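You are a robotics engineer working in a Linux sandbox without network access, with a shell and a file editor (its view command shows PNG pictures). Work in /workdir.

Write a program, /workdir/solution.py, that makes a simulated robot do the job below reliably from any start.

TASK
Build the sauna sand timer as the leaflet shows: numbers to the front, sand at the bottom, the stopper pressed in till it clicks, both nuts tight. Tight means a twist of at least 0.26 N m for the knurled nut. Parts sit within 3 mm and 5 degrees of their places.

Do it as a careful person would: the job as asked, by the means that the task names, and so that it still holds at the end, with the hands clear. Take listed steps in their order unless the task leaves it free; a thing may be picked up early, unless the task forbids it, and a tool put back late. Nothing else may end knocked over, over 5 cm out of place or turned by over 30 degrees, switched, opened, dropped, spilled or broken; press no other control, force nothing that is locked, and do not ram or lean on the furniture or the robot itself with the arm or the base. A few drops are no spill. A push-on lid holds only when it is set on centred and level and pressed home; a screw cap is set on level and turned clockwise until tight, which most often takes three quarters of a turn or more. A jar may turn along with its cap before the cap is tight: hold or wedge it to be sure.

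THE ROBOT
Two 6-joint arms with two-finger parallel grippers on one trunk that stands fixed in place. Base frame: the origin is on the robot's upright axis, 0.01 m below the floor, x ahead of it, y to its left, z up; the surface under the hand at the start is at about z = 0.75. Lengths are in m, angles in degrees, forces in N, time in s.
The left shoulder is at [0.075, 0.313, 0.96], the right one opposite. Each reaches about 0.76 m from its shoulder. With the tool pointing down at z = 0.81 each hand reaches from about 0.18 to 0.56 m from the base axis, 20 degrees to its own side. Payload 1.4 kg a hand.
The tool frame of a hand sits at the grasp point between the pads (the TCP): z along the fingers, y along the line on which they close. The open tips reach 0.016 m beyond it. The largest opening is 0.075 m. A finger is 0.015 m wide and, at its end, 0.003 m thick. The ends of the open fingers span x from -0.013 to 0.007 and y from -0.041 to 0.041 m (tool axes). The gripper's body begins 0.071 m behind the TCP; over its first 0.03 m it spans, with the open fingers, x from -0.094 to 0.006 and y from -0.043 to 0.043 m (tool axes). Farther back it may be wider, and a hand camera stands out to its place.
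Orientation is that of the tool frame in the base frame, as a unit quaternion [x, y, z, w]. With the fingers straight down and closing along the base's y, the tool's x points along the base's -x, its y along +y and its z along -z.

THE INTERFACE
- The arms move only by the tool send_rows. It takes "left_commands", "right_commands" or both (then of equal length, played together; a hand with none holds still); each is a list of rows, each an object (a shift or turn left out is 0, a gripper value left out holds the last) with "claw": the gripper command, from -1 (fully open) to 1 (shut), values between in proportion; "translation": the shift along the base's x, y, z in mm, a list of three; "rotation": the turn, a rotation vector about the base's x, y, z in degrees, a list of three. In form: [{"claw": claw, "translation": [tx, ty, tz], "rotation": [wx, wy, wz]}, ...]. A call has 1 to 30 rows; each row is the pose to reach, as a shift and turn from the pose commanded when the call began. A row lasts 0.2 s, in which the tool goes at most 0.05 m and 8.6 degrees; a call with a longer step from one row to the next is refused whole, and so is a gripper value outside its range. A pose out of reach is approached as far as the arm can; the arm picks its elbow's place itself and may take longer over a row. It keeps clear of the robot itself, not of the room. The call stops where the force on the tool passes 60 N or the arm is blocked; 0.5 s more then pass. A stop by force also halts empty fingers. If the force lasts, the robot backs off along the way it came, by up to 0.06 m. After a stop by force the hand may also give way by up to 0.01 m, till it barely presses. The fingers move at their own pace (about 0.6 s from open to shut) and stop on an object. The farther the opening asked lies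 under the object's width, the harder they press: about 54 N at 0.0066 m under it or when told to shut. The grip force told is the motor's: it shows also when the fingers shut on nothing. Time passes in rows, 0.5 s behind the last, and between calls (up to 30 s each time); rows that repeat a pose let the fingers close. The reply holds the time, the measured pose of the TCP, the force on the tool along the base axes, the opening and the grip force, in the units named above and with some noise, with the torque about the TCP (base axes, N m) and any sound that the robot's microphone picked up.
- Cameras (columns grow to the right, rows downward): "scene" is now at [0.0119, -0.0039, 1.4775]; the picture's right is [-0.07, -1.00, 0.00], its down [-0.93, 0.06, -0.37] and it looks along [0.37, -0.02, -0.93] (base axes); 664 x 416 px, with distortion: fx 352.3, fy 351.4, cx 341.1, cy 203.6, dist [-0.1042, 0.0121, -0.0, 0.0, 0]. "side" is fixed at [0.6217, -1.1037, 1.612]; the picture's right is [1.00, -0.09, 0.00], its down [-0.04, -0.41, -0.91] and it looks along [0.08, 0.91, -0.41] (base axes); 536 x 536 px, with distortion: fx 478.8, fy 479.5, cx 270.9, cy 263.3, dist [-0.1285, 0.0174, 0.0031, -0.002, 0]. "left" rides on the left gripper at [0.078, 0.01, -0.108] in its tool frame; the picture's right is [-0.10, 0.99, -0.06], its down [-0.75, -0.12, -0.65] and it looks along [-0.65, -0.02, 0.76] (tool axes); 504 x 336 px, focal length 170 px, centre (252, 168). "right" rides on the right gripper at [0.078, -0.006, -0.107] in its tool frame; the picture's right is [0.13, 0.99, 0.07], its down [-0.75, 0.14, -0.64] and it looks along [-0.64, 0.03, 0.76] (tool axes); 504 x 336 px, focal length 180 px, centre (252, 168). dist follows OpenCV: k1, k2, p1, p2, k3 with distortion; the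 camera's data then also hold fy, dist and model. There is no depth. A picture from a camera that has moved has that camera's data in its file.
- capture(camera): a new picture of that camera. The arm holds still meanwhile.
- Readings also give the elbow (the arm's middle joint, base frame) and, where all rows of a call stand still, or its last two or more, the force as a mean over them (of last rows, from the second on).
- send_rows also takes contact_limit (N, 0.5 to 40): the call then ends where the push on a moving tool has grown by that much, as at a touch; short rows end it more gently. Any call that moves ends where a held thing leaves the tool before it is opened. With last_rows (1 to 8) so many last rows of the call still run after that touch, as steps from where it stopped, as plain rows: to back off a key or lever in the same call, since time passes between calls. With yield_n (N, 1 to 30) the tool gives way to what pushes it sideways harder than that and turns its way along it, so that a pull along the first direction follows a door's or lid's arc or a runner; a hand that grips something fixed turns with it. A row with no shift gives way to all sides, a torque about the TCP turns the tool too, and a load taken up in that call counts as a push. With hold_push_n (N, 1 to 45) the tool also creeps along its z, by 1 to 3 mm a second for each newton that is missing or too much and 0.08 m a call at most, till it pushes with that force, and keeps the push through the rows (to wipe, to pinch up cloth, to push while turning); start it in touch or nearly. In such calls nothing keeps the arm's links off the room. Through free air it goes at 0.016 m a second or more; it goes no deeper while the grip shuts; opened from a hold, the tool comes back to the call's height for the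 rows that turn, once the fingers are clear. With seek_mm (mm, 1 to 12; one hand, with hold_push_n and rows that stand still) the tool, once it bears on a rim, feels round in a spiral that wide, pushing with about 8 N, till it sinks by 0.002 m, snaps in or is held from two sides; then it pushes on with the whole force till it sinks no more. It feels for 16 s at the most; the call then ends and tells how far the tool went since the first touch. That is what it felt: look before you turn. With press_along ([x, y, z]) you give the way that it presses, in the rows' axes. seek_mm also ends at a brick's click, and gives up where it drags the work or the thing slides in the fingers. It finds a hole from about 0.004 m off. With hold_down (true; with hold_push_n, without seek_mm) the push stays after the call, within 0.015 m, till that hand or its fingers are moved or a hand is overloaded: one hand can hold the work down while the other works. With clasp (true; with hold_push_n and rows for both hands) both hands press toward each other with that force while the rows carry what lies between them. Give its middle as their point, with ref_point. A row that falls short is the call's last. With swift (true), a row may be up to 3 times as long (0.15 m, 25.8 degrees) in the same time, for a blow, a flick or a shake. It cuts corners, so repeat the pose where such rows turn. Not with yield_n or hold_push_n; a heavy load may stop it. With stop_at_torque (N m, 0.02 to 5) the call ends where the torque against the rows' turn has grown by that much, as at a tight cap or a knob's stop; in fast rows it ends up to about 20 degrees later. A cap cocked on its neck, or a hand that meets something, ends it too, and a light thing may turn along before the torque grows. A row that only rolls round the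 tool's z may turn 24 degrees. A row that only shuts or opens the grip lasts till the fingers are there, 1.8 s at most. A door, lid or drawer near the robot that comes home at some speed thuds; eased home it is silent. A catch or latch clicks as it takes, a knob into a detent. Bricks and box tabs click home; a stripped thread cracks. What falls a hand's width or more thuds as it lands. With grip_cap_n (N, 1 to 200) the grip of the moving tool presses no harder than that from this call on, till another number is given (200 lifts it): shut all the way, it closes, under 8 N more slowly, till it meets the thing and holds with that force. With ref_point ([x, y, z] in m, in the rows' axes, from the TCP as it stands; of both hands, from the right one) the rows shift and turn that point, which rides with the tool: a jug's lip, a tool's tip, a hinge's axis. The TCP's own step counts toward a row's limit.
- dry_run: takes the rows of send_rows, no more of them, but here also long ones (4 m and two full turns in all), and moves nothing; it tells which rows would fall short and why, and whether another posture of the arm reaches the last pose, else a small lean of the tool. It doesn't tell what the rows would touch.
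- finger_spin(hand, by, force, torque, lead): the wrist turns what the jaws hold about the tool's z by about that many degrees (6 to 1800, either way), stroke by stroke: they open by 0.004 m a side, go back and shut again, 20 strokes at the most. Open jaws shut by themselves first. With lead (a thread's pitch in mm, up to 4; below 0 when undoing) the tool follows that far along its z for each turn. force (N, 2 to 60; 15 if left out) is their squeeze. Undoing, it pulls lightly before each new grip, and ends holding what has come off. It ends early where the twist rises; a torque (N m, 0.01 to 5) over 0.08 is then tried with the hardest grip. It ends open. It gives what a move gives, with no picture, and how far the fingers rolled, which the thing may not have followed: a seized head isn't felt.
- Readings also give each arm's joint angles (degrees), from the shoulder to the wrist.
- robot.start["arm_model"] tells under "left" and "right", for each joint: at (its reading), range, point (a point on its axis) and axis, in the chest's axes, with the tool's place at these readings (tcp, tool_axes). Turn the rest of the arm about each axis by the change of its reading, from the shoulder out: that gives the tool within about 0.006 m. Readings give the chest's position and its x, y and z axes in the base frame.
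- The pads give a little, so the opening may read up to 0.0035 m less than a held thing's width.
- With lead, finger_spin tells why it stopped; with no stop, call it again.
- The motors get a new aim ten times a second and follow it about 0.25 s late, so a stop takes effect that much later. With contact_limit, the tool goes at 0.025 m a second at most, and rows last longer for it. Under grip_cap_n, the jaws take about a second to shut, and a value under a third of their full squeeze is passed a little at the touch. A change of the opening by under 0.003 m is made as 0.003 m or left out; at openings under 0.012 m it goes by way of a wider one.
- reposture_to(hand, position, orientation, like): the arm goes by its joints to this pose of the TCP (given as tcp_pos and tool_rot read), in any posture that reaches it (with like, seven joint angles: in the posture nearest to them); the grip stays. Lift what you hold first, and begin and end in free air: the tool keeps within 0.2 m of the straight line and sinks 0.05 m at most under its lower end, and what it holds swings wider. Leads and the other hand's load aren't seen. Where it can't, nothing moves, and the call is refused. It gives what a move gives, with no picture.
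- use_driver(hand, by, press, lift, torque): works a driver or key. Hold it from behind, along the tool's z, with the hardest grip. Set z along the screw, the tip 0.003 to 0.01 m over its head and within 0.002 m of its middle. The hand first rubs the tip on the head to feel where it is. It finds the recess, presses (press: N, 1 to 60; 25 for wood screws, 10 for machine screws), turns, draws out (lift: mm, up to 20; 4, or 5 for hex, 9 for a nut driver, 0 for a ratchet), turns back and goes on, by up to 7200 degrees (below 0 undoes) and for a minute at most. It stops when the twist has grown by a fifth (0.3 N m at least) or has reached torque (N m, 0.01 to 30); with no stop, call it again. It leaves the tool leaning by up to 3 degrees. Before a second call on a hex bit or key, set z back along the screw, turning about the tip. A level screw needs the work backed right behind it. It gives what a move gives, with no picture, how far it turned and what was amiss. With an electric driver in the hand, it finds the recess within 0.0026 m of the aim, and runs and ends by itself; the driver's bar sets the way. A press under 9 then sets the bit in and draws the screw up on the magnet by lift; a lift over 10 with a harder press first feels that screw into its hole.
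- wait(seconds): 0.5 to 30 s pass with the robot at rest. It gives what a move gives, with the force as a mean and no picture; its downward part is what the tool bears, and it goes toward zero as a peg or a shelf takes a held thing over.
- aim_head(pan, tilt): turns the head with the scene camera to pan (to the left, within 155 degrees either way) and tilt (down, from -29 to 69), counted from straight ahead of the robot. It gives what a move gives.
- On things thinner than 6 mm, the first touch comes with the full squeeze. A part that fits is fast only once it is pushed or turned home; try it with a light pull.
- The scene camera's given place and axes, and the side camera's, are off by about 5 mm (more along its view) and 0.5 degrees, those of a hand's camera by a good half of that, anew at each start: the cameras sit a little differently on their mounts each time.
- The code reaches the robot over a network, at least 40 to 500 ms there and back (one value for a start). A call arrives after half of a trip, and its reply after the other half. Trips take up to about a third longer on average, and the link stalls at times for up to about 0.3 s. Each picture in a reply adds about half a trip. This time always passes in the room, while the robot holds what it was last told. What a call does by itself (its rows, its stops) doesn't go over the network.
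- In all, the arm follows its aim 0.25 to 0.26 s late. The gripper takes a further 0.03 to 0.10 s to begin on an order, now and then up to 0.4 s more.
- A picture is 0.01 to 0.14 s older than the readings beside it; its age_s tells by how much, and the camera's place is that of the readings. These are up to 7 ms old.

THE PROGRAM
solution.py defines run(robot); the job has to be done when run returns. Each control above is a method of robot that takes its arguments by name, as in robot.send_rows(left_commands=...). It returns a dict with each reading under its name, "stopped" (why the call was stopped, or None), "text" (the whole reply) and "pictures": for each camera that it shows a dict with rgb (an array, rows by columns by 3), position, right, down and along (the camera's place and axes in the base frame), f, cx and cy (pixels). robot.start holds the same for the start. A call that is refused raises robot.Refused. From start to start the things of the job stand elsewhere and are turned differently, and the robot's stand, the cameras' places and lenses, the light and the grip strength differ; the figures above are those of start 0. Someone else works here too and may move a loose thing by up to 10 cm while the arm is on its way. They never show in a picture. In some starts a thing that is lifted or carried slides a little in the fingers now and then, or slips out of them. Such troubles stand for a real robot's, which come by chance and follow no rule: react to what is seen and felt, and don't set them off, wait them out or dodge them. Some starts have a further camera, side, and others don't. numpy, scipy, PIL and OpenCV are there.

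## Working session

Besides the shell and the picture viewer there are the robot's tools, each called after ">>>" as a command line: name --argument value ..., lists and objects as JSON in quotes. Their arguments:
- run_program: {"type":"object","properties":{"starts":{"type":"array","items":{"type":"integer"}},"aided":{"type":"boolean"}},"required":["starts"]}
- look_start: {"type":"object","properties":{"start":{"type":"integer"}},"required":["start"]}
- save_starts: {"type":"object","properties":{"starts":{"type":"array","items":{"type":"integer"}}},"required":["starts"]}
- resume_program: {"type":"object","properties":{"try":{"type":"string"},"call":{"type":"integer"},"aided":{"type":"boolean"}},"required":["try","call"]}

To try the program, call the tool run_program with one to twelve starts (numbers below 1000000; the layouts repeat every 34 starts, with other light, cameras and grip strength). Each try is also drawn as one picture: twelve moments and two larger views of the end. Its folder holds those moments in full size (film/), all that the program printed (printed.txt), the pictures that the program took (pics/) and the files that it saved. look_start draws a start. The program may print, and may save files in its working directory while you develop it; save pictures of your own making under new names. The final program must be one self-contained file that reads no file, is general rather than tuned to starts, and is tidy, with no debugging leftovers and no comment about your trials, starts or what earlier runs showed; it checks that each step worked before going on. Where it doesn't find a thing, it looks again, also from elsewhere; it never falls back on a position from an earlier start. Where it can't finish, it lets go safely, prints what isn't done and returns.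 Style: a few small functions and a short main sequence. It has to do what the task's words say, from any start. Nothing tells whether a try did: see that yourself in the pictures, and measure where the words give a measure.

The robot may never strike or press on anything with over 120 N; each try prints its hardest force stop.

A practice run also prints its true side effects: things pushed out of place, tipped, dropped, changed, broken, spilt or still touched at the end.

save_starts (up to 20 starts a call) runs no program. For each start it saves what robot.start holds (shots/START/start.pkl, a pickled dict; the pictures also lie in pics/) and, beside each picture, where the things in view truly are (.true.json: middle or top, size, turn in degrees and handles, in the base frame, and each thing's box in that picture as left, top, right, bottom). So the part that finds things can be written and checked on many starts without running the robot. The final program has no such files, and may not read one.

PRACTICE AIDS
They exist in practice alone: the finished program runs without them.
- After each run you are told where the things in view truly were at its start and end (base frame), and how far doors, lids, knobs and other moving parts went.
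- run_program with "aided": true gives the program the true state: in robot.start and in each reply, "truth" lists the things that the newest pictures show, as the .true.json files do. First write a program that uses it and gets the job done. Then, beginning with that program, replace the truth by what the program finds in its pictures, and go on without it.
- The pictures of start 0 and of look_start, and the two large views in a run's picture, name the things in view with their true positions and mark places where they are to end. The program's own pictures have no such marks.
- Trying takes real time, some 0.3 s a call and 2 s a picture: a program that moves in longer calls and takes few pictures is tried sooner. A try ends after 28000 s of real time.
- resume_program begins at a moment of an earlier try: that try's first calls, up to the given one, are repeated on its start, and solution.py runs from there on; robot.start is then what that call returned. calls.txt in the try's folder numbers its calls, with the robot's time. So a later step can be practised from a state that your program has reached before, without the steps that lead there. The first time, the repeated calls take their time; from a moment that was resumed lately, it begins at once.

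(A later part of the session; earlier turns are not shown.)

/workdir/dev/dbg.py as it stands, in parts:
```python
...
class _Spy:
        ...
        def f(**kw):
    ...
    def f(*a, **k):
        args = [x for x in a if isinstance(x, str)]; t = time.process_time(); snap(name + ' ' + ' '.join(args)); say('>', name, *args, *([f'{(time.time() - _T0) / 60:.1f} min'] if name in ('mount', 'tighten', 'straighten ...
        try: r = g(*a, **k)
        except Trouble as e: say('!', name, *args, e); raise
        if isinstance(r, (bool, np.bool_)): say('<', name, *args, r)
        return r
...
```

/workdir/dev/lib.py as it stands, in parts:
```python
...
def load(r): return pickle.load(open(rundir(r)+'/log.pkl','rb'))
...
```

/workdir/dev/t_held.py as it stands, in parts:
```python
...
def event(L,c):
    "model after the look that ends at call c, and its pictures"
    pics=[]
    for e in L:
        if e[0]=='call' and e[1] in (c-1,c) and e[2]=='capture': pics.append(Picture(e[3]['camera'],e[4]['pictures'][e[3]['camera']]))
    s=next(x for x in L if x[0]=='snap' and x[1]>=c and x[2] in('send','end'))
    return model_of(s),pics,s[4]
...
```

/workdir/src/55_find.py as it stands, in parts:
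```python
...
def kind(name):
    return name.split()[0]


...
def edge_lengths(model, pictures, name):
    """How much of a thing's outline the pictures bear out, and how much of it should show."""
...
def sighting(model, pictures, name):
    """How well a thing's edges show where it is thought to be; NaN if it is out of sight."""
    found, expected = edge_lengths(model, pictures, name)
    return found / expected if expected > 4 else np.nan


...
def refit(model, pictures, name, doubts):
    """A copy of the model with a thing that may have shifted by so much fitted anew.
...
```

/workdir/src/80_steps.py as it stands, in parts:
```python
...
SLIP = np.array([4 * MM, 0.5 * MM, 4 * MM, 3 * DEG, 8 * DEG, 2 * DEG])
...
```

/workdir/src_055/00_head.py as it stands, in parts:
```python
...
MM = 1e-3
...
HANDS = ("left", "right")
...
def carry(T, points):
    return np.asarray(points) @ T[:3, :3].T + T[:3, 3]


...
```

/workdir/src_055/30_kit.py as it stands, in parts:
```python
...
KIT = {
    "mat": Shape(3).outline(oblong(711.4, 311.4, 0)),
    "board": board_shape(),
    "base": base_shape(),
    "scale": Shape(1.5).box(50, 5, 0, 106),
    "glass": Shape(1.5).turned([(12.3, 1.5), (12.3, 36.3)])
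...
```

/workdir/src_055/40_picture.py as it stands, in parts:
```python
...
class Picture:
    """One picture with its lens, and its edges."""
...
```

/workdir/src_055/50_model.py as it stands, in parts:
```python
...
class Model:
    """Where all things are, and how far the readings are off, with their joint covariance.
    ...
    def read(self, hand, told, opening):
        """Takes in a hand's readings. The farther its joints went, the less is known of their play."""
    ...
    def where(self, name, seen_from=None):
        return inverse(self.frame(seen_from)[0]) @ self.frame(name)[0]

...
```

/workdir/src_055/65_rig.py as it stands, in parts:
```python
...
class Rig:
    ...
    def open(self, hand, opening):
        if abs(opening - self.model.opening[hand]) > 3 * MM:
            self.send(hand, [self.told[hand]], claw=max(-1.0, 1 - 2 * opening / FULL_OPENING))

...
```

View /workdir/pics/b.png

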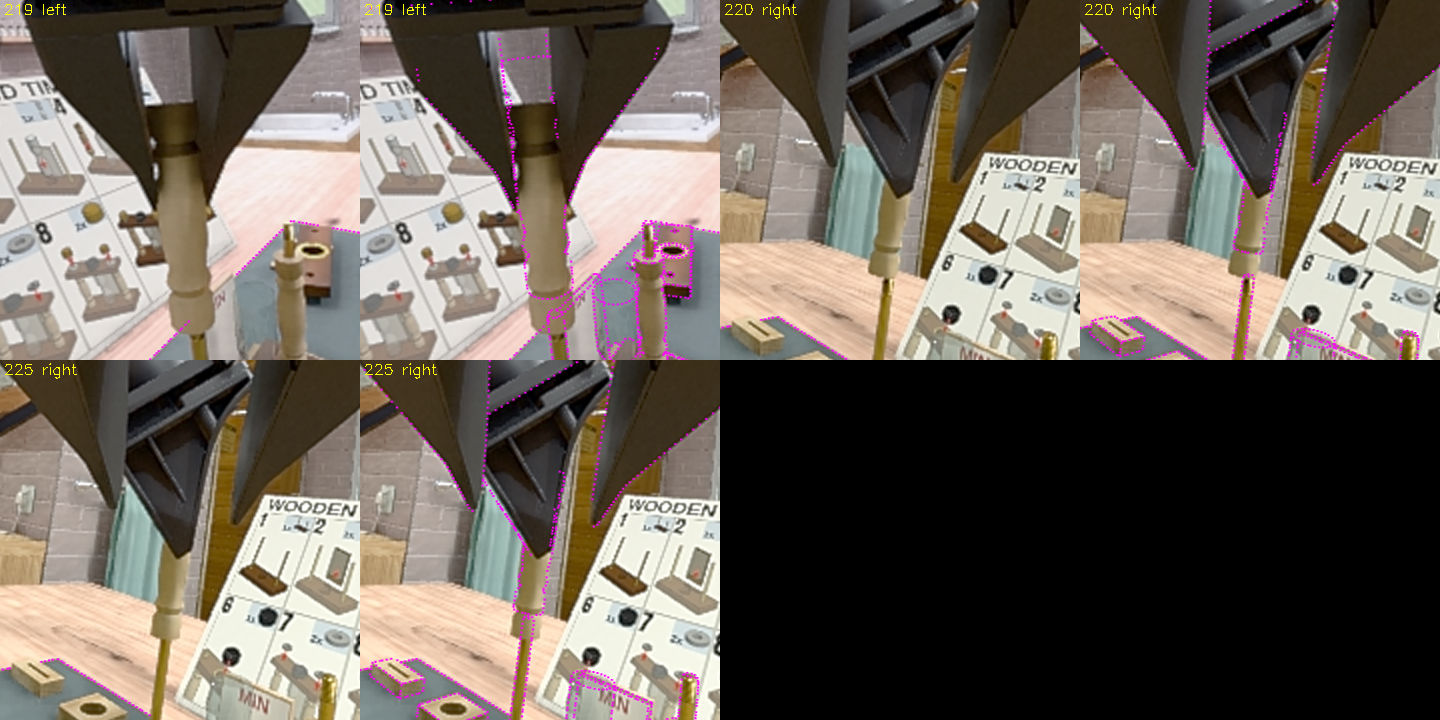

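```bash
cd /workdir/dev; export OMP_NUM_THREADS=1 OPENBLAS_NUM_THREADS=1
cat > mk_held.py <<'E'
# collects looks at held parts
from lib import *
from t_held import event
out=[]
for d in sorted(glob.glob('/workdir/runs/0[45]*_start*')):
    r=os.path.basename(d)
    if r[:3] not in ('045','046','048','051','055') or not os.path.exists(d+'/log.pkl'): continue
    txt=open(d+'/log.txt').read(); L=load(r); seen={}
    for c,n in re.findall(r'\[(\d+)\] held.*\n\[\d+\] sight (\w+(?: [12](?= ))?) ',txt):
        c=int(c); seen[n]=seen.get(n,0)+1
        if seen[n]>5: continue
        m,pics,dd=event(L,c); caps=[e for e in L if e[0]=='call' and e[2]=='capture' and e[1] in(c-1,c)]
        if m.parents[n] in HANDS: out.append((r,c,n,vars(m),[(e[3]['camera'],e[4]['pictures'][e[3]['camera']]) for e in caps],sum((e[4].get('truth') or [] for e in caps),[])))
    del L
pickle.dump(out,open('/tmp/held_all.pkl','wb')); print(len(out))
E
python mk_held.py
cat > t_held3.py <<'E'
from lib import *
np.set_printoptions(precision=0,suppress=True,linewidth=200)
D=pickle.load(open('/tmp/held_all.pkl','rb'))[int(sys.argv[1])::2]
for r,c,n,v,shots,tr in D:
    m=Model(); vars(m).update(v); pics=[Picture(*s) for s in shots]; mid=lambda t:carry(t.where(n),KIT[n].middle*t.size)
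    ts=[t['centre'] for t in tr if kind(n) in t['name'].split()]
    true=min(ts,key=lambda t:np.linalg.norm(t-mid(m))) if ts else mid(m)*np.nan
    T=[m]+[refit(m,pics,n,SLIP*k) for k in((1,1,1,1,1,1),(3,1,3,1,1,1),(3,3,3,3,3,3))]; f=[edge_lengths(t,pics,n)[0] for t in T]
    if max(f)>1.12*f[0]+1 and max(np.linalg.norm(mid(t)-mid(m)) for t,x in zip(T,f) if x>1.12*f[0]+1)>2.5*MM or abs((mid(m)-true)[2])>6*MM:
        print(r,c,n,len(pics),*[f'| {x:.0f} {sighting(t,pics,n):.2f} {(mid(t)-true)/MM}' for x,t in zip(f,T)],flush=True)
E
python t_held3.py 0 > /tmp/o1 & python t_held3.py 1 > /tmp/o2; wait; cat /tmp/o1 /tmp/o2 | sort -k3,3 -k1,1 | sed 's/\. / /g; s/  */ /g; s/_start/_/'
```

```text
365
045_46 268 crossbar 2 | 51 0.20 [ 2 2 -7.] | 77 0.34 [ 1 5 -4.] | 78 0.35 [ 1 5 -4.] | 173 0.65 [-3 1 2.]
045_46 282 crossbar 2 | 49 0.19 [ 3 2 -7.] | 81 0.34 [-1 3 -1.] | 92 0.36 [-9 -1 11.] | 138 0.49 [-4 1 4.]
048_40 291 crossbar 1 | 66 0.47 [-4 1 2.] | 66 0.44 [-6 3 3.] | 65 0.43 [-6 2 4.] | 126 0.83 [-3 4 -0.]
048_40 295 crossbar 1 | 86 0.56 [-2 3 -1.] | 119 0.85 [-4 5 -0.] | 118 0.84 [-4 5 -0.] | 119 0.85 [-4 5 -0.]
048_80 260 crossbar 1 | 50 0.25 [ 3 -3 -11.] | 74 0.39 [-3 -1 -1.] | 76 0.40 [-4 -2 1.] | 85 0.41 [-3 -0 1.]
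048_80 264 crossbar 1 | 94 0.51 [-3 2 -2.] | 153 0.81 [-3 -1 -1.] | 153 0.82 [-3 -2 -1.] | 152 0.81 [-3 -1 -1.]
046_49 125 glass 1 | 39 0.40 [ 11 3 -12.] | 39 0.42 [ 14 4 -13.] | 62 0.54 [-9 0 3.] | 62 0.54 [-9 0 3.]
046_49 132 glass 2 | 48 0.34 [ 6 -6 -9.] | 49 0.35 [ 11 -9 -13.] | 79 0.53 [-10 1 4.] | 80 0.53 [-11 1 4.]
046_49 136 glass 2 | 72 0.51 [-5 -1 -0.] | 83 0.56 [-10 1 3.] | 83 0.56 [-10 1 3.] | 84 0.56 [-10 1 3.]
051_37 174 glass 2 | 62 0.46 [ 11 -12 -7.] | 69 0.51 [ 7 -9 -5.] | 69 0.51 [ 7 -9 -5.] | 72 0.53 [ 7 -10 -5.]
048_80 734 nut 2 1 | 16 0.68 [-2 -2 -0.] | 19 0.69 [-1 -1 -1.] | 20 0.72 [ 1 -1 -1.] | 17 0.71 [-0 -1 -1.]
045_46 38 scale 1 | 49 0.63 [-4 1 2.] | 59 0.73 [-1 1 1.] | 58 0.72 [-2 1 1.] | 60 0.74 [-0 1 0.]
046_49 62 scale 1 | 30 0.49 [-9 0 5.] | 39 0.56 [-8 -6 3.] | 41 0.44 [-11 -7 10.] | 36 0.54 [-9 3 3.]
051_37 36 scale 1 | 43 0.60 [11 6 -2.] | 49 0.71 [15 5 -4.] | 46 0.66 [14 5 -3.] | 49 0.71 [15 5 -4.]
055_114 35 scale 1 | 65 0.71 [-1 -1 2.] | 74 0.78 [ 3 -0 0.] | 78 0.82 [ 2 -0 1.] | 75 0.79 [ 3 -0 0.]
055_73 36 scale 1 | 41 0.56 [-8 4 3.] | 49 0.68 [-5 4 1.] | 49 0.69 [-6 4 1.] | 49 0.68 [-5 4 1.]
055_74 37 scale 1 | 45 0.62 [-7 5 2.] | 55 0.73 [-4 4 1.] | 56 0.75 [-5 4 1.] | 53 0.72 [-6 4 3.]
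051_37 206 spindle 1 1 | 33 0.56 [ 12 -10 -7.] | 33 0.55 [ 11 -10 -7.] | 32 0.55 [ 12 -10 -7.] | 33 0.55 [ 12 -10 -7.]
051_37 217 spindle 1 2 | 65 0.67 [ 9 -11 -6.] | 68 0.70 [ 9 -11 -6.] | 65 0.67 [ 9 -11 -6.] | 68 0.70 [ 9 -11 -6.]
051_37 246 spindle 2 1 | 31 0.54 [ 13 -11 -6.] | 30 0.53 [ 13 -11 -6.] | 30 0.53 [ 18 -10 -7.] | 30 0.53 [ 13 -11 -7.]
051_37 253 spindle 2 2 | 55 0.57 [ 11 -11 -6.] | 55 0.57 [ 11 -11 -6.] | 55 0.57 [ 11 -11 -6.] | 52 0.54 [ 11 -11 -6.]
051_37 257 spindle 2 2 | 51 0.53 [ 11 -12 -7.] | 52 0.54 [ 10 -12 -7.] | 51 0.54 [ 10 -12 -7.] | 52 0.55 [ 10 -11 -7.]
055_74 214 spindle 2 1 | 20 0.39 [-2 2 13.] | 21 0.41 [ 3 2 12.] | 38 0.62 [-3 2 -1.] | 36 0.61 [-4 2 -0.]
055_74 220 spindle 2 2 | 35 0.38 [-2 2 15.] | 36 0.41 [-2 2 19.] | 64 0.65 [-3 3 -1.] | 60 0.63 [-3 3 -1.]
055_74 225 spindle 2 2 | 31 0.36 [-2 3 15.] | 29 0.35 [-2 3 19.] | 60 0.64 [-2 3 -0.] | 64 0.64 [-2 3 -0.]
055_74 441 spindle 2 2 | 30 0.35 [ 1 1 15.] | 34 0.39 [-3 3 20.] | 66 0.64 [-4 4 0.] | 65 0.63 [-4 4 0.]
055_74 652 spindle 2 2 | 26 0.30 [ 2 1 14.] | 30 0.35 [-3 3 20.] | 69 0.68 [-4 5 0.] | 67 0.68 [-4 5 0.]
```

```bash
cd /workdir; wc -l src/*.py; cat src/75_plan.py
```

```text
   101 src/00_head.py
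    50 src/10_arm.py
   112 src/20_shape.py
    99 src/30_kit.py
    81 src/40_picture.py
   298 src/50_model.py
   201 src/55_find.py
   129 src/60_room.py
   186 src/65_rig.py
    56 src/70_survey.py
   273 src/75_plan.py
   333 src/80_steps.py
   119 src/85_finish.py
    78 src/87_scale.py
    60 src/90_run.py
  2176 total
# ---------------------------------------------------------------- choosing grips and views

# place: the part's foot in the base's frame (mm); rim: the height at which it meets its hole or rod;
# slack: how far above its place it is let go; squeeze: N.
Part = namedtuple("Part", "place rim slack squeeze")
PARTS = {
    "scale": Part((*SLOT, 8), BASE_TOP, 0, 35),
    "glass": Part((*SEAT, 8), BASE_TOP, 0, 20),
    "spindle 1": Part((*RODS[1], 20), ROD_TOP, 1, 25),
    "spindle 2": Part((*RODS[0], 20), ROD_TOP, 1, 25),
    "crossbar": Part((*SEAT, 120), ROD_TOP, 0.5, 40),
    "stopper": Part((*SEAT, 127), 134, 2, 25),
    "washer 1": Part((*RODS[0], 134), ROD_TOP, 5.5, 20),
    "washer 2": Part((*RODS[1], 134), ROD_TOP, 5.5, 20),
    "nut 1": Part((*RODS[0], 138.3), ROD_TOP, 8, 25),
    "nut 2": Part((*RODS[1], 138.3), ROD_TOP, 8, 25),
}

# How a part can be pinched: where (mm ahead, aside and up, as the hand comes), its width there, how the hand
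# may be pitched (the middle one is the best) and is turned and canted (degrees), and whether it bears a push.
Hold = namedtuple("Hold", "point width pitches yaw cant firm", defaults=(0, 0, True))
ANY, STEEP = range(10, 91, 8), range(42, 91, 6)
HOLDS = {
    "scale": [Hold((0, 0, 97), 50, ANY, yaw) for yaw in (90, 270)]
             + [Hold((-8, 0, 90), 5, ANY, yaw) for yaw in (0, 180)],
    "glass": [Hold((0, 0, z), 26, ANY) for z in (100, 108, 88)],
    "spindle": [Hold((0, 0, z), 21, ANY) for z in (84, 50)],
    "crossbar": [Hold((x, 0, 11.3), 44, STEEP) for x in (0, -25, 25)]
                + [Hold((x, -1.2 * side, 10.8), 46, STEEP, 0, 18 * side) for x in (0, -50) for side in (1, -1)]
                + [Hold((-2, -17.8 * side, 8.3), 16, (82, 90, 98), 0, 38 * side, False) for side in (1, -1)],
    "stopper": [Hold((0, 0, 18.5), 34, STEEP)],
    "washer": [Hold((0, 0, z), 24, STEEP) for z in (7, 10)],
    "nut": [Hold((0, 0, 12), 26, STEEP)],
}
# For a part that lies on its side: how far above its middle and where along it (mm), its width, and the hand's turns.
LYING_HOLDS = {"scale": (7.5, (53, 90), 50, (90, 270)), "glass": (4, (25,), 26, (0,)), "spindle": (4, (50,), 21, (0,)),
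               "stopper": (4, (13,), 34, (0,)), "nut": (4, (7,), 26, (0,))}
FIRST_TURN = 45 * DEG
NUT_OPENING = 0.046
STROKE_STEP = 8
FREE_MAT = [(x, y, 0) for x, y in zip(np.linspace(-0.15, 0.15, 7), itertools.cycle((-0.06, -0.09)))]
STAND_OFF = 0.025
SWEEP = 0.006
# A canted hand meets the mat so much sooner than the crossbar in it.
CANT_DROP = 0.007

# A hand's pose in the part's frame, how well it does (from 0 to 1), and whether it bears a push.
Grip = namedtuple("Grip", "score hand width pose firm")


def place_of(model, name, height=0.0):
    return model.where("base") @ pose(np.array(PARTS[name].place) * MM * model.size + height * UP)


def rim_height(model, name):
    """How far above its place the part meets its hole or rod."""
    return (PARTS[name].rim - PARTS[name].place[2]) * MM * model.size


def way_in(model, name):
    """Where the part is let go, and where it is held for a first look before it goes in."""
    offset = (0, -0.015, 0.03) if PARTS[name].rim == BASE_TOP else (0, 0, 0.02)
    return [place_of(model, name, PARTS[name].slack * MM) @ turn(2, -FIRST_TURN * (kind(name) == "nut")),
            place_of(model, name, rim_height(model, name)) @ pose(offset)]


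def way_down(at, short=0.0):
    return [lifted(at, short), lifted(at, 0.05)]


def spins_of(name):
    """The turns about its foot that leave a part as good as before."""
    return [turn(2, yaw * DEG) for yaw in range(0, 360, {"scale": 360, "crossbar": 180}.get(name, 15))]


def easiest(room, grips, way, width):
    """The score of the grip that best reaches both ends of a way, and that grip."""
    model, hand, (low, high) = room.model, room.hand, way

    def comfort(grip):
        first = ease(model, hand, low @ grip)
        if first < 0:
            return first
        lean = abs(model.joints_for(hand, low @ grip)[0][4] - np.pi / 2)
        return min(first, ease(model, hand, high @ grip)) * (1 - 0.1 * lean) * trust(model, hand, low @ grip)

    best = (0.0, None)
    for bound, grip in sorted(((comfort(grip), grip) for grip in grips), key=score_of, reverse=True):
        if bound <= best[0]:
            break
        if room.gap(low @ grip, width + SWEEP) > 0.3 * MM:
            gap = min(room.best_opening(lifted(low, height) @ grip, width)[0] for height in (0.007, 0.02))
            best = max(best, (bound * min(1, gap / 0.007), grip), key=score_of)
    return best


def is_lying(model, name):
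    return model.where(name)[2, 2] < 0.7 and kind(name) in LYING_HOLDS


def holds_of(model, name):
    if not is_lying(model, name):
        return HOLDS[kind(name)]
    above, alongs, width, yaws = LYING_HOLDS[kind(name)]
    return HOLDS[kind(name)] + [Hold((x, 0, z), width, range(pitch - 40, pitch + 41, 10), yaw, 0, False)
                                for z in alongs for yaw in yaws for x, pitch in ((-above, 0), (above, 180))]


def grips_at(model, name, way):
    """For either hand and each hold, the best grip on the part if it stood at the low end of a way."""
    holds, model, grips = holds_of(model, name), model.copy(), []
    model.put(name, way[0], np.zeros(6))
    for room in (Room(model, hand, ignore=HANDS) for hand in HANDS):
        for order, hold in enumerate(holds):
            point, width = np.array(hold.point) * MM * model.size, hold.width * MM * model.size
            for pitch in hold.pitches:
                T = turn(2, hold.yaw * DEG) @ pose(point) @ turn(0, hold.cant * DEG) @ turn(1, (90 + pitch) * DEG)
                score, T = easiest(room, [spin @ T @ inverse(PINCH) for spin in spins_of(name)], way, width)
                liking = 1 - 0.03 * order - 0.3 * abs(pitch - np.mean(hold.pitches)) / np.ptp(hold.pitches)
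                grips.append(Grip(score * liking, room.hand, width, T, hold.firm))
    return grips


def placing_grips(model, name):
    return [grip._replace(score=grip.score * grip.firm) for grip in grips_at(model, name, way_in(model, name))]


def best_of_both(taking, leaving):
    """The grip that does best both for taking a part and for leaving it."""
    scores = np.minimum([grip.score for grip in taking], [grip.score for grip in leaving])
    return taking[scores.argmax()]._replace(score=scores.max())


def resting_spots(model, name):
    """Free spots where the part can be left for a while. The scale topples unless it leans lightly on a spindle."""
    board, spots = model.where("board"), []
    if name == "scale":
        spots += [(post, model.where(post) @ turn(2, yaw * DEG) @ pose((0, 0.0235 * side * model.size, 0.3 * MM))
                   @ turn(0, 5 * side * DEG)) for post in ("spindle 1", "spindle 2") if model.where(post)[2, 2] > 0.99
                  for yaw in range(0, 360, 30) for side in (1, -1)]
    else:
        spots += [(None, board @ pose(at) @ turn(2, yaw * DEG))
                  for at in FREE_MAT for yaw in range(0, 360 // len(spins_of(name)), 30)]
    if name == "crossbar":
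        on_rails = board @ pose(np.append(np.mean(RAILS, 0), 8) * MM * model.size)
        spots += [("board", on_rails @ turn(2, yaw * DEG)) for yaw in range(-40, 41, 10)]
    if is_lying(model, name):
        spots += [(None, board @ pose(at) @ turn(2, yaw * DEG) @ on_its_side(name) @ turn(2, face * DEG))
                  for at in FREE_MAT for yaw in (-120, -90, 90, 120) for face in (0, 180)[:1 + (name == "scale")]]
    rooms = {prop: Room(model, "left", ignore=(*HANDS, name, prop)) for prop in dict(spots)}
    return [at for prop, at in spots if rooms[prop].tree.query(carry(at, KIT[name].cloud))[0].min() > 0.008]


def stopovers(model, name):
    """For each resting spot: how well the part gets on from there, its pose, and the grips that can leave it there."""
    spots, last = resting_spots(model, name), placing_grips(model, name)
    taking = [grips_at(model, name, way_down(at)) for at in spots]
    leaving = [grips_at(model, name, way_down(at, CANT_DROP)) for at in spots] if name == "crossbar" else taking
    direct = [best_of_both(grips, last).score for grips in taking]
    return [(max(score, *(0.3 * min(s, best_of_both(grips, g).score) for s, g in zip(direct, leaving))), at, left)
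            for score, at, grips, left in zip(direct, spots, taking, leaving)]


def choose_grip(model, name):
    """A grip that takes the part to its place, or else to a spot where it can be gripped anew."""
    first = grips_at(model, name, way_down(model.where(name)))
    options = [best_of_both(first, placing_grips(model, name))]
    if options[0].score < 0.25:
        for onward, _, grips in stopovers(model, name):
            grip = best_of_both(first, grips)
            options.append(grip._replace(score=0.35 * min(grip.score, onward)))
    grip = max(options, key=score_of)
    if grip.score <= 0:
        raise Trouble(f"no hand can take the {name} to its place")
    say('grip', name, grip.hand, grip.score, options[0].score, grip.width / MM, np.arcsin(-grip.pose[2, 2]) / DEG)
    return grip


def best_spin(model, name, way):
    """How well the held part can be left at the low end of a way, and how it is best turned for that."""
    hand, held = model.parents[name], model.values[name]
    score, grip = easiest(Room(model, hand, ignore=HANDS), [spin @ inverse(held) for spin in spins_of(name)],
                          [lifted(way[0], 0.002), way[1]], model.opening[hand])
    return score, grip @ held if score else None


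def choose_stopover(model, name, last_resort):
    """Where the held part is best left, so that another grip can take it on."""
    options = [(0.0, last_resort)]
    for onward, at, _ in stopovers(model, name):
        score, spin = best_spin(model, name, way_down(at, CANT_DROP * (name == "crossbar")))
        if score:
            options.append((min(score, onward) + 0.05 * (score + onward), at @ spin))
    return max(options, key=score_of)[1]


def steepest_pose(model, point):
    """The hand whose shut fingers can point down on a point most steeply, and its pose."""
    rooms, spot = [Room(model, hand, ignore=HANDS) for hand in HANDS], pose(point)
    for pitch in range(74, 10, -4):
        poses = [tool_pose((0, 0, 0), yaw * DEG, pitch * DEG) @ inverse(FINGERTIP) for yaw in range(-90, 91, 5)]
        score, T, hand = max(((*easiest(room, poses, [lifted(spot, 0.004), lifted(spot, 0.02)], 0), room.hand)
                              for room in rooms), key=score_of)
        if score > 0.5:
            return hand, spot @ T
    raise Trouble("no hand reaches there")


def prodding_pose(model, way):
    """A hand, and the pose from the scale's place in which its shut fingers touch the back (1) or the front (-1)."""
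    place, options = place_of(model, "scale"), []
    for hand, side in SIDE.items():
        room = Room(model, hand, ignore=(*HANDS, "scale"))
        for height, yaw, pitch in itertools.product((55, 75, 90), range(18, 103, 6), (0, 15, 30, 45)):
            T = tool_pose(np.array((-19 * side, 0, height)) * MM * model.size, (90 - yaw * side) * DEG, pitch * DEG)
            T = T @ turn(2, -side * np.pi / 2 if way > 0 else 0) @ pose((0, 0, -0.014))
            x, y, z = carry(T, FINGER_CLOUD).T / model.size
            T = pose((0, way * (2.5 * MM - min(way * y[(np.abs(x) < 0.026) & (z < 0.106)])) * model.size, 0)) @ T
            touch, ready = place @ T, place @ pose((0, way * STAND_OFF, 0)) @ T
            score = min(ease(model, hand, touch), ease(model, hand, ready))
            if score > 0:
                score = min(score, 0.2 + room.gap(touch, 0) / 0.008, room.gap(ready, 0) / 0.015)
                options.append((score * trust(model, hand, touch), hand, T))
    score, hand, T = max(options, key=score_of, default=(0, None, None))
    if score <= 0:
        raise Trouble("no finger reaches the scale")
    say('prod', score, hand, T[:3, 2], T[:3, 3] / MM)
    return hand, T


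def view_pose(model, hand, targets, along, works=()):
    """A pose from which the hand's camera sees the targets along a line, clear of the other hand's work."""
    room, model, worker = Room(model, hand), model.copy(), OTHER[hand]
    for T in works:
        room.add_hand(T, model.opening[worker] + max(PLAYS))
        model.joints[worker] = model.joints_for(worker, T)[0]
    focus, lens, views = np.mean(targets, 0), model.values[hand + " lens"][:3, 3], []
    distances = [d for d in (0.14, 0.17, 0.21, 0.27, 0.35) if d > 2.2 * np.linalg.norm(targets - focus, axis=1).max()]
    for yaw, slope, distance, aside, above in itertools.product(
            range(-100, 101, 15), (12, 32, 52), distances, (-33, 0, 33), (5, 22)):
        sight = tool_pose(focus, yaw * DEG, slope * DEG)[:3, 2]
        eye = focus - distance * sight
        T = tool_pose(eye, (yaw + aside) * DEG, (slope + 40 - above) * DEG) @ pose(-lens)
        views.append((abs(unit(along) @ sight) / distance, eye, T))
    best = (0.0, None)
    for bound, eye, T in sorted(views, key=score_of, reverse=True):
        if bound <= best[0]:
            break
        if ease(model, hand, T) > 0.2 and room.gap(T, model.opening[hand]) > 0.025:
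            model.joints[hand] = model.joints_for(hand, T)[0]
            score = bound * np.mean(~model.hidden(eye, targets, ignore=KIT)) ** 2 * trust(model, hand, T)
            if score > best[0] and room.way_to(T):
                best = (score, T)
    return best


def longest_stroke(model, name):
    """The hand that can turn a nut farthest in one go, and its poses from the nut's foot, clockwise."""
    place, strokes = pose(place_of(model, name)[:3, 3]), []
    for hand, pitch in itertools.product(HANDS, range(82, 10, -8)):
        room = Room(model, hand, ignore=(*HANDS, name))
        poses = [tool_pose(UP * 0.0115, yaw * DEG, pitch * DEG) @ inverse(PINCH)
                 for yaw in range(180, -181, -STROKE_STEP)]
        for free, run in itertools.groupby(poses, key=lambda T: ease(model, hand, lifted(place, 0.02) @ T) > 0.3
                                           and room.gap(place @ T, NUT_OPENING) > 0.003):
            run = list(run)
            strokes.append((free * (len(run) - 1) * np.sqrt(pitch) * trust(model, hand, place @ run[0]), hand, run))
    score, hand, stroke = max(strokes, key=score_of)
    if not score:
        raise Trouble(f"no hand can turn {name}")
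    return hand, stroke
```

```bash
cd /workdir; cat src/80_steps.py
```

```text
# ---------------------------------------------------------------- taking parts

SLIP = np.array([4 * MM, 0.5 * MM, 4 * MM, 3 * DEG, 8 * DEG, 2 * DEG])
GRASP_DOUBT = np.array([1 * MM, 0.7 * MM, 1 * MM, 0.7 * DEG, 1.0 * DEG, 0.7 * DEG])
DIP = 3 * MM
GOLDEN_ANGLE = 137.5 * DEG
TOUCH, STEADYING, PULL = 2.0, 3.0, 3.7
NUDGED = doubt(0.5, 0, 0, 0.4)
SETTLING = doubt(1, 5, 2, 1)
PRINTED = 0.065
MAT_REGIONS = np.array([(x, y, 0) for x in (-0.26, 0, 0.26) for y in (-0.11, 0.09)])


def follow_shift(model, pictures, name, doubts):
    """Follows a part that shows clearly better a little off where it is thought to be. Says if it did."""
    trial = refit(model, pictures, name, doubts)
    before, after = (edge_lengths(m, pictures, name)[0] for m in (model, trial))
    say('sight', name, sighting(model, pictures, name), sighting(trial, pictures, name), before, after)
    shifted = after > (1.05 if name == "scale" else 1.15) * before + 1 and is_seen(trial, pictures, name)
    if shifted:
        say('SHIFTED', name, (trial.values[name] - model.values[name])[:3, 3] / MM, turn_between(model.values[name], trial.values[name]) / DEG)
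        model.adopt(trial)
    return shifted


def confirm(rig, pictures, name, doubts):
    """Says if the part is about where it is thought to be."""
    follow_shift(rig.model, pictures, name, doubts)
    return is_seen(rig.model, pictures, name)


def on_mat(model, name):
    """The point of the board under a part."""
    return model.where(name, "board")[:3, 3] * (1, 1, 0)


def bring_camera(rig, targets, along):
    """Brings a hand's camera to where it sees some points along a line. Gives that hand."""
    score, T, hand = max(((*view_pose(rig.model, hand, targets, along), hand) for hand in HANDS), key=score_of)
    if not score:
        raise Trouble("no camera gets close enough")
    rig.travel(hand, T)
    return hand


def come_close(rig, name, along):
    return bring_camera(rig, carry(rig.model.where(name), KIT[name].corners * rig.model.size), along)


def search_for(rig, name, overview):
    """Looks for a part from either side: where it was last, and then all over the mat."""
    model, last = rig.model, on_mat(rig.model, name)
    for near in (last, *sorted(MAT_REGIONS, key=lambda region: np.linalg.norm(region - last))):
        pictures, targets = [overview], carry(model.where("board"), near + grid(0.081, 0.081, 0.04))
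        for side in (1, -1):
            with contextlib.suppress(Trouble):
                pictures += rig.look(bring_camera(rig, targets, np.array((0.6, side, -1.3))), unsure=[name])
                pictures[-1].over_board = inverse(model.where("board")) @ model.camera_frame(pictures[-1])[0]
            rig.park(*HANDS)
        if locate(model, pictures, name, near, 0.18):
            return
    raise Trouble(f"the {name} is nowhere to be seen")


def take_stock(rig, wanted):
    """Looks over the mat with the hands out of the way, and searches for loose parts that have left their spots."""
    model = rig.model
    rig.park(*HANDS)
    pictures = rig.look("scene")
    for name in PARTS:
        if name == wanted and (rig.after_mishap or is_gone(model, pictures, name)):
            search_for(rig, name, *pictures)
        elif model.parents[name] == "board" and is_gone(model, pictures, name):
            say('missing', name, sighting(model, pictures, name))
            locate(model, pictures, name, on_mat(model, name), 0.12)
    rig.after_mishap = False


def print_on_scale(model, picture):
    """Which face of the scale shows (1: the front), how clear its print is, and how much whiter its top end is."""
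    T = inverse(model.camera_frame(picture)[0]) @ model.where("scale")
    side = -np.sign(inverse(T)[1, 3])
    face = (grid(21, 50, 1)[:, [0, 2, 1]] + (0, -2.5 * side, 53)).reshape(101, 43, 3) * MM * model.size
    _, blue, shade = sample(picture.tint, picture.project(carry(T, face))).transpose(2, 0, 1)
    marks = cv2.morphologyEx(shade[21:78], cv2.MORPH_BLACKHAT, np.ones((11, 1)))
    return side, np.percentile(marks, 90), np.median(blue[-7:]) - np.median(blue[:7])


def read_scale(rig):
    """Looks at a face of the scale from close by, to tell its front from its back and its top from its foot."""
    model = rig.model
    pictures = rig.look(come_close(rig, "scale", model.where("scale")[:3, 1]))
    if not confirm(rig, pictures, "scale", doubt(5, 0.5, 2, 8)):
        raise Trouble("the scale is no longer there")
    side, marks, whiter = print_on_scale(model, *pictures)
    say('marks', side, marks, whiter)
    if (marks > PRINTED) != (side > 0):
        model.turn_round("scale", 2)
    if marks > PRINTED and whiter < -0.12:
        model.turn_round("scale", 1)


def look_in_hand(rig, name, cameras):
    """Sees how the held part lies in the fingers. Like pictures must not add up, so each look starts afresh."""
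    model, hand = rig.model, rig.model.parents[name]
    pictures = rig.look(*cameras, unsure=[name])
    if model.opening[hand] < EMPTY:
        raise Trouble(f"the {name} has slipped out")
    step = np.zeros(len(model.spread))
    step[model.slots[name]] = to_step(inverse(rig.grasp) @ model.values[name])
    model.put(name, rig.grasp, np.zeros(6), hand)
    model.unsettle(name, GRASP_DOUBT)
    model.fit(pictures, [name], step=step)
    say('held', (model.values[name] - rig.grasp)[:3, 3] / MM, turn_between(rig.grasp, model.values[name]) / DEG, 'at', (inverse(place_of(model, name)) @ model.where(name))[:3, 3] / MM)
    if follow_shift(model, pictures, name, SLIP) or is_gone(model, pictures, name) and follow_shift(
            model, pictures, name, 3 * SLIP):
        rig.grasp = model.values[name]
    elif is_gone(model, pictures, name):
        rig.holds_firmly = False


def clear_height(model, hand, T):
    """How far above T even shut fingers would be well clear of everything."""
    room, tips = Room(model, hand, ignore=HANDS), carry(T, FINGER_CLOUD)
    return next((h for h in np.arange(0.02, 0.12, 0.005) if room.tree.query(tips + h * UP)[0].min() > 0.018), 0.12)


def squared_up(held):
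    """A wall that is pinched aslant swings square with the pads."""
    across = held[:3, 1] * np.sign(held[1, 1])
    return PINCH @ pose(axes=Rotation.align_vectors([(0, 1, 0)], [across])[0].as_matrix()) @ inverse(PINCH) @ held


def take(rig, name):
    """Picks a part up, with a look at it before the fingers close and another once it is lifted."""
    model, grip = rig.model, choose_grip(rig.model, name)
    hand = grip.hand

    def goal(height):
        return lifted(model.where(name) @ grip.pose, height)

    def open_for(height):
        rig.open(hand, Room(model, hand).best_opening(goal(height), grip.width)[1])

    rig.park(OTHER[hand])
    open_for(0.008)
    rig.travel(hand, goal(clear_height(model, hand, goal(0))))
    for height in (0.008, 0):
        if not confirm(rig, rig.look(hand), name, doubt(5, 0.5, 0.5, 3)):
            raise Trouble(f"the {name} is no longer there")
        open_for(height)
        rig.settle(hand, PINCH, goal(height) @ PINCH, 1.3 * MM + height / 2)
    rig.shut(hand, PARTS[name].squeeze)
    say('width', grip.width / MM, model.opening[hand] / MM, rig.reply[hand + '_finger_force'])
    if model.opening[hand] < EMPTY or abs(model.opening[hand] + 1 * MM - grip.width) > 4 * MM:
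        raise Trouble(f"the fingers missed the {name}")
    rig.taken_from = model.where(name)
    model.hang(name, hand)
    if name == "crossbar" and not grip.firm:
        model.values[name] = squared_up(model.values[name])
    rig.grasp, rig.holds_firmly = model.values[name], grip.firm
    rig.rise(hand, 0.04)
    look_in_hand(rig, name, [hand])


# ---------------------------------------------------------------- putting parts down

def watch(rig, name, poses):
    """Brings the free hand's camera beside the held part's poses, if it can. Gives the cameras to look with."""
    model, hand = rig.model, rig.model.parents[name]
    works = [at @ inverse(model.values[name]) for at in poses]
    targets = carry(poses[-1], np.vstack([circle(12, z, sides=6) for z in (-8, 2, 8)]) * MM)
    along = np.cross(UP, (poses[-1] - works[-1] @ model.values[hand + " lens"])[:3, 3])
    score, T = view_pose(model, OTHER[hand], targets, along, works)
    say('view', score)
    if score:
        with contextlib.suppress(Trouble):
            rig.travel(OTHER[hand], T)
            return [hand, OTHER[hand]]
    rig.park(OTHER[hand])
    return [hand]


def lower(rig, name, goal):
    """Lowers the held part toward a pose, in growing steps, till it meets something. Gives the height left."""
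    model, hand, held_back, stride = rig.model, rig.model.parents[name], 0, 3 * MM
    miss = (model.where(name) - goal)[:3, 3]
    while miss[2] > 1.2 * MM and held_back < (2 if rig.force(hand)[2] > TOUCH else 9) * MM:
        drop = min(stride, max(2 * MM, miss[2]))
        rig.nudge(hand, -np.append(0.5 * miss[:2] * (drop > 10 * MM), drop))
        last, miss = miss, (model.where(name) - goal)[:3, 3]
        short = miss[2] - last[2] + drop
        held_back, stride = (0, min(3 * stride, 0.027)) if short < 0.4 * drop else (held_back + short, 3 * MM)
        say('   lower', miss / MM, (model.where(hand) - rig.command(hand))[2, 3] / MM, rig.force(hand))
    return miss[2]


def slides_home(rig, name, spin):
    """Lowers the held part, and eases it aside where it catches deep inside. Says if it got to its place."""
    model, hand, slack = rig.model, rig.model.parents[name], PARTS[name].slack * MM
    goal, depth = place_of(model, name, slack) @ spin, rim_height(model, name) - slack
    for angle in np.arange(8) * GOLDEN_ANGLE:
        left = lower(rig, name, goal)
        if left < 2 * MM or left > depth - 7 * MM:
            return left < 2 * MM
        say('STUCK', left / MM, rig.force(hand))
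        aside = pose(4 * MM * turn(2, angle)[:3, 0])
        rig.slide(hand, aside @ lifted(goal, left + SAG) @ inverse(model.values[name]), 4 * MM)
    rig.slide(hand, lifted(goal, depth + 2 * SAG) @ inverse(model.values[name]), 5 * MM)
    return False


def start_thread(rig, name):
    """Turns the held nut a little on its rod. Says if it then holds against a light pull."""
    model, hand = rig.model, rig.model.parents[name]
    start, foot = model.where(hand), model.where(name)[:3, 3]
    turns = (swung(start, foot, FIRST_TURN * share) for share in eased(14))
    rig.guide(hand, [start, *itertools.takewhile(lambda T: ease(model, hand, T) > 0, turns)], STEADYING)
    rest = model.where(hand)
    say('turned', (inverse(place_of(model, name)) @ model.where(name))[:3, 3] / MM, rig.force(hand))
    for pull in np.arange(3, 8):
        rig.guide(hand, [rest] * 2, -pull)
        say('pull', pull, (model.where(hand) - rest)[:3, 3] / MM, rig.force(hand))
        if rig.force(hand)[2] < -PULL:
            break
        if (model.where(hand) - rest)[2, 3] > 0.004:
            return False
    rig.guide(hand, [rest] * 2, 0)
    return True


def goes_in(rig, name, spin, offset):
    """Brings the held part down once, a little off its place. Says if it went all the way in."""
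    model, hand, rim = rig.model, rig.model.parents[name], rim_height(rig.model, name)
    dip = 1.5 * MM if kind(name) == "nut" else DIP
    aim = pose(offset) @ place_of(model, name, rim - dip) @ spin
    rig.hop(hand, aim @ inverse(model.values[name]))
    say('tap', offset / MM, (model.where(name) - aim)[:3, 3] / MM + offset / MM, turn_between(aim, model.where(name)) / DEG, rig.force(hand))
    if kind(name) == "nut":
        return start_thread(rig, name)
    rests_on_rim = (model.where(name) - aim)[2, 3] > 0.65 * DIP and rig.force(hand)[2] > TOUCH
    return not rests_on_rim and slides_home(rig, name, spin)


def feel_in(rig, name, spin, cameras):
    """Looks at the held part just above its place, and tries spots ever farther round it till it goes in."""
    model, hand, rim = rig.model, rig.model.parents[name], rim_height(rig.model, name)
    angles = itertools.count(0, GOLDEN_ANGLE)

    def look_at(height):
        rig.settle(hand, model.values[name], place_of(model, name, rim + height) @ spin, height / 2)
        look_in_hand(rig, name, cameras)
        if not rig.holds_firmly:
            raise Trouble(f"the {name} has turned in the fingers")

    look_at(0.01)
    for spread, height in np.array([(0.55, 4.5), (0.55, 8), (0.7, 6), (0.85, 10), (1.0, 5)]) * MM:
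        look_at(height)
        for count in range(6):
            if goes_in(rig, name, spin, spread * np.sqrt(count) * turn(2, next(angles))[:3, 0]):
                return
        model.loosen("base", NUDGED)
    rig.holds_firmly = False
    raise Trouble(f"the {name} doesn't go in")


def let_go(rig, name):
    model, hand = rig.model, rig.model.parents[name]
    model.hang(name, "board")
    room, width = Room(model, hand), model.opening[hand]
    rig.open(hand, room.best_opening(model.where(hand), width)[1])
    rig.rise(hand, clear_height(model, hand, model.where(hand)) + SAG)


def set_down(rig, name):
    """Leaves the held part on the mat."""
    model, hand, at = rig.model, rig.model.parents[name], choose_stopover(rig.model, name, rig.taken_from)
    spot = inverse(model.where("board")) @ at
    say('spot', spot[:3, 3] / MM, np.arctan2(spot[1, 0], spot[0, 0]) / DEG, spot[:3, 2])
    rig.park(OTHER[hand])
    rig.travel(hand, lifted(at, 0.03) @ inverse(model.values[name]))
    room, T, opening = Room(model, hand), at @ inverse(model.values[name]), model.opening[hand] + SWEEP
    short = MM * sum(room.gap(lifted(T, height), opening) < 0 for height in np.arange(0, CANT_DROP, MM))
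    for height in (0.01, 0):
        look_in_hand(rig, name, [hand, "scene"])
        rig.settle(hand, model.values[name], lifted(model.where("board") @ spot, short + height), 2 * MM + height / 4)
    let_go(rig, name)
    model.put(name, spot, np.zeros(6), "board")
    model.unsettle(name, resting_doubt(name))
    if not confirm(rig, rig.look(hand), name, doubt(4, 0.2, 0.2, 4)):
        raise Trouble(f"the {name} did not stay standing")
    say('rests', model.values[name][:3, 3] / MM, model.values[name][:2, 2] / DEG)


def insert(rig, name, spin):
    """Puts the held part in its place, lets go, and sees that it stays there."""
    model, hand, rim = rig.model, rig.model.parents[name], rim_height(rig.model, name)
    rig.park(OTHER[hand])
    rig.travel(hand, way_in(model, name)[1] @ spin @ inverse(model.values[name]))
    cameras = watch(rig, name, [way_in(model, name)[0] @ spin, place_of(model, name, rim) @ spin])
    feel_in(rig, name, spin, cameras)
    let_go(rig, name)
    place = inverse(model.where("base")) @ place_of(model, name, rim if kind(name) == "nut" else 0) @ spin
    model.put(name, place, doubt(0.5, 1.5, 0.7, 0.3), "base")
    model.loosen("base", NUDGED)
    seen = (confirm(rig, rig.look(*cameras), name, SETTLING)
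            or confirm(rig, rig.look(come_close(rig, name, model.where("base")[:3, 1])), name, SETTLING))
    say('placed', seen, model.values[name][:3, 3] / MM / model.size, model.values[name][:2, 2] / DEG, 'base', model.values['base'][:3, 3] / MM)
    if not seen or np.linalg.norm((model.values[name] - place)[:3, 3]) > 0.007:
        model.hang(name, "board")
        raise Trouble(f"the {name} is not in its place")


def mount(rig, name):
    """Puts a part in its place, by way of the mat if one grip won't do."""
    model = rig.model
    for _ in range(5):
        if model.parents[name] == "base":
            return
        if model.parents[name] == "board":
            take_stock(rig, name)
            if name == "scale":
                read_scale(rig)
            take(rig, name)
        score, spin = best_spin(model, name, way_in(model, name))
        say('spin', score)
        if score > 0.05 and rig.holds_firmly:
            insert(rig, name, spin)
        else:
            set_down(rig, name)
    raise Trouble(f"no grip brings the {name} to its place")
```

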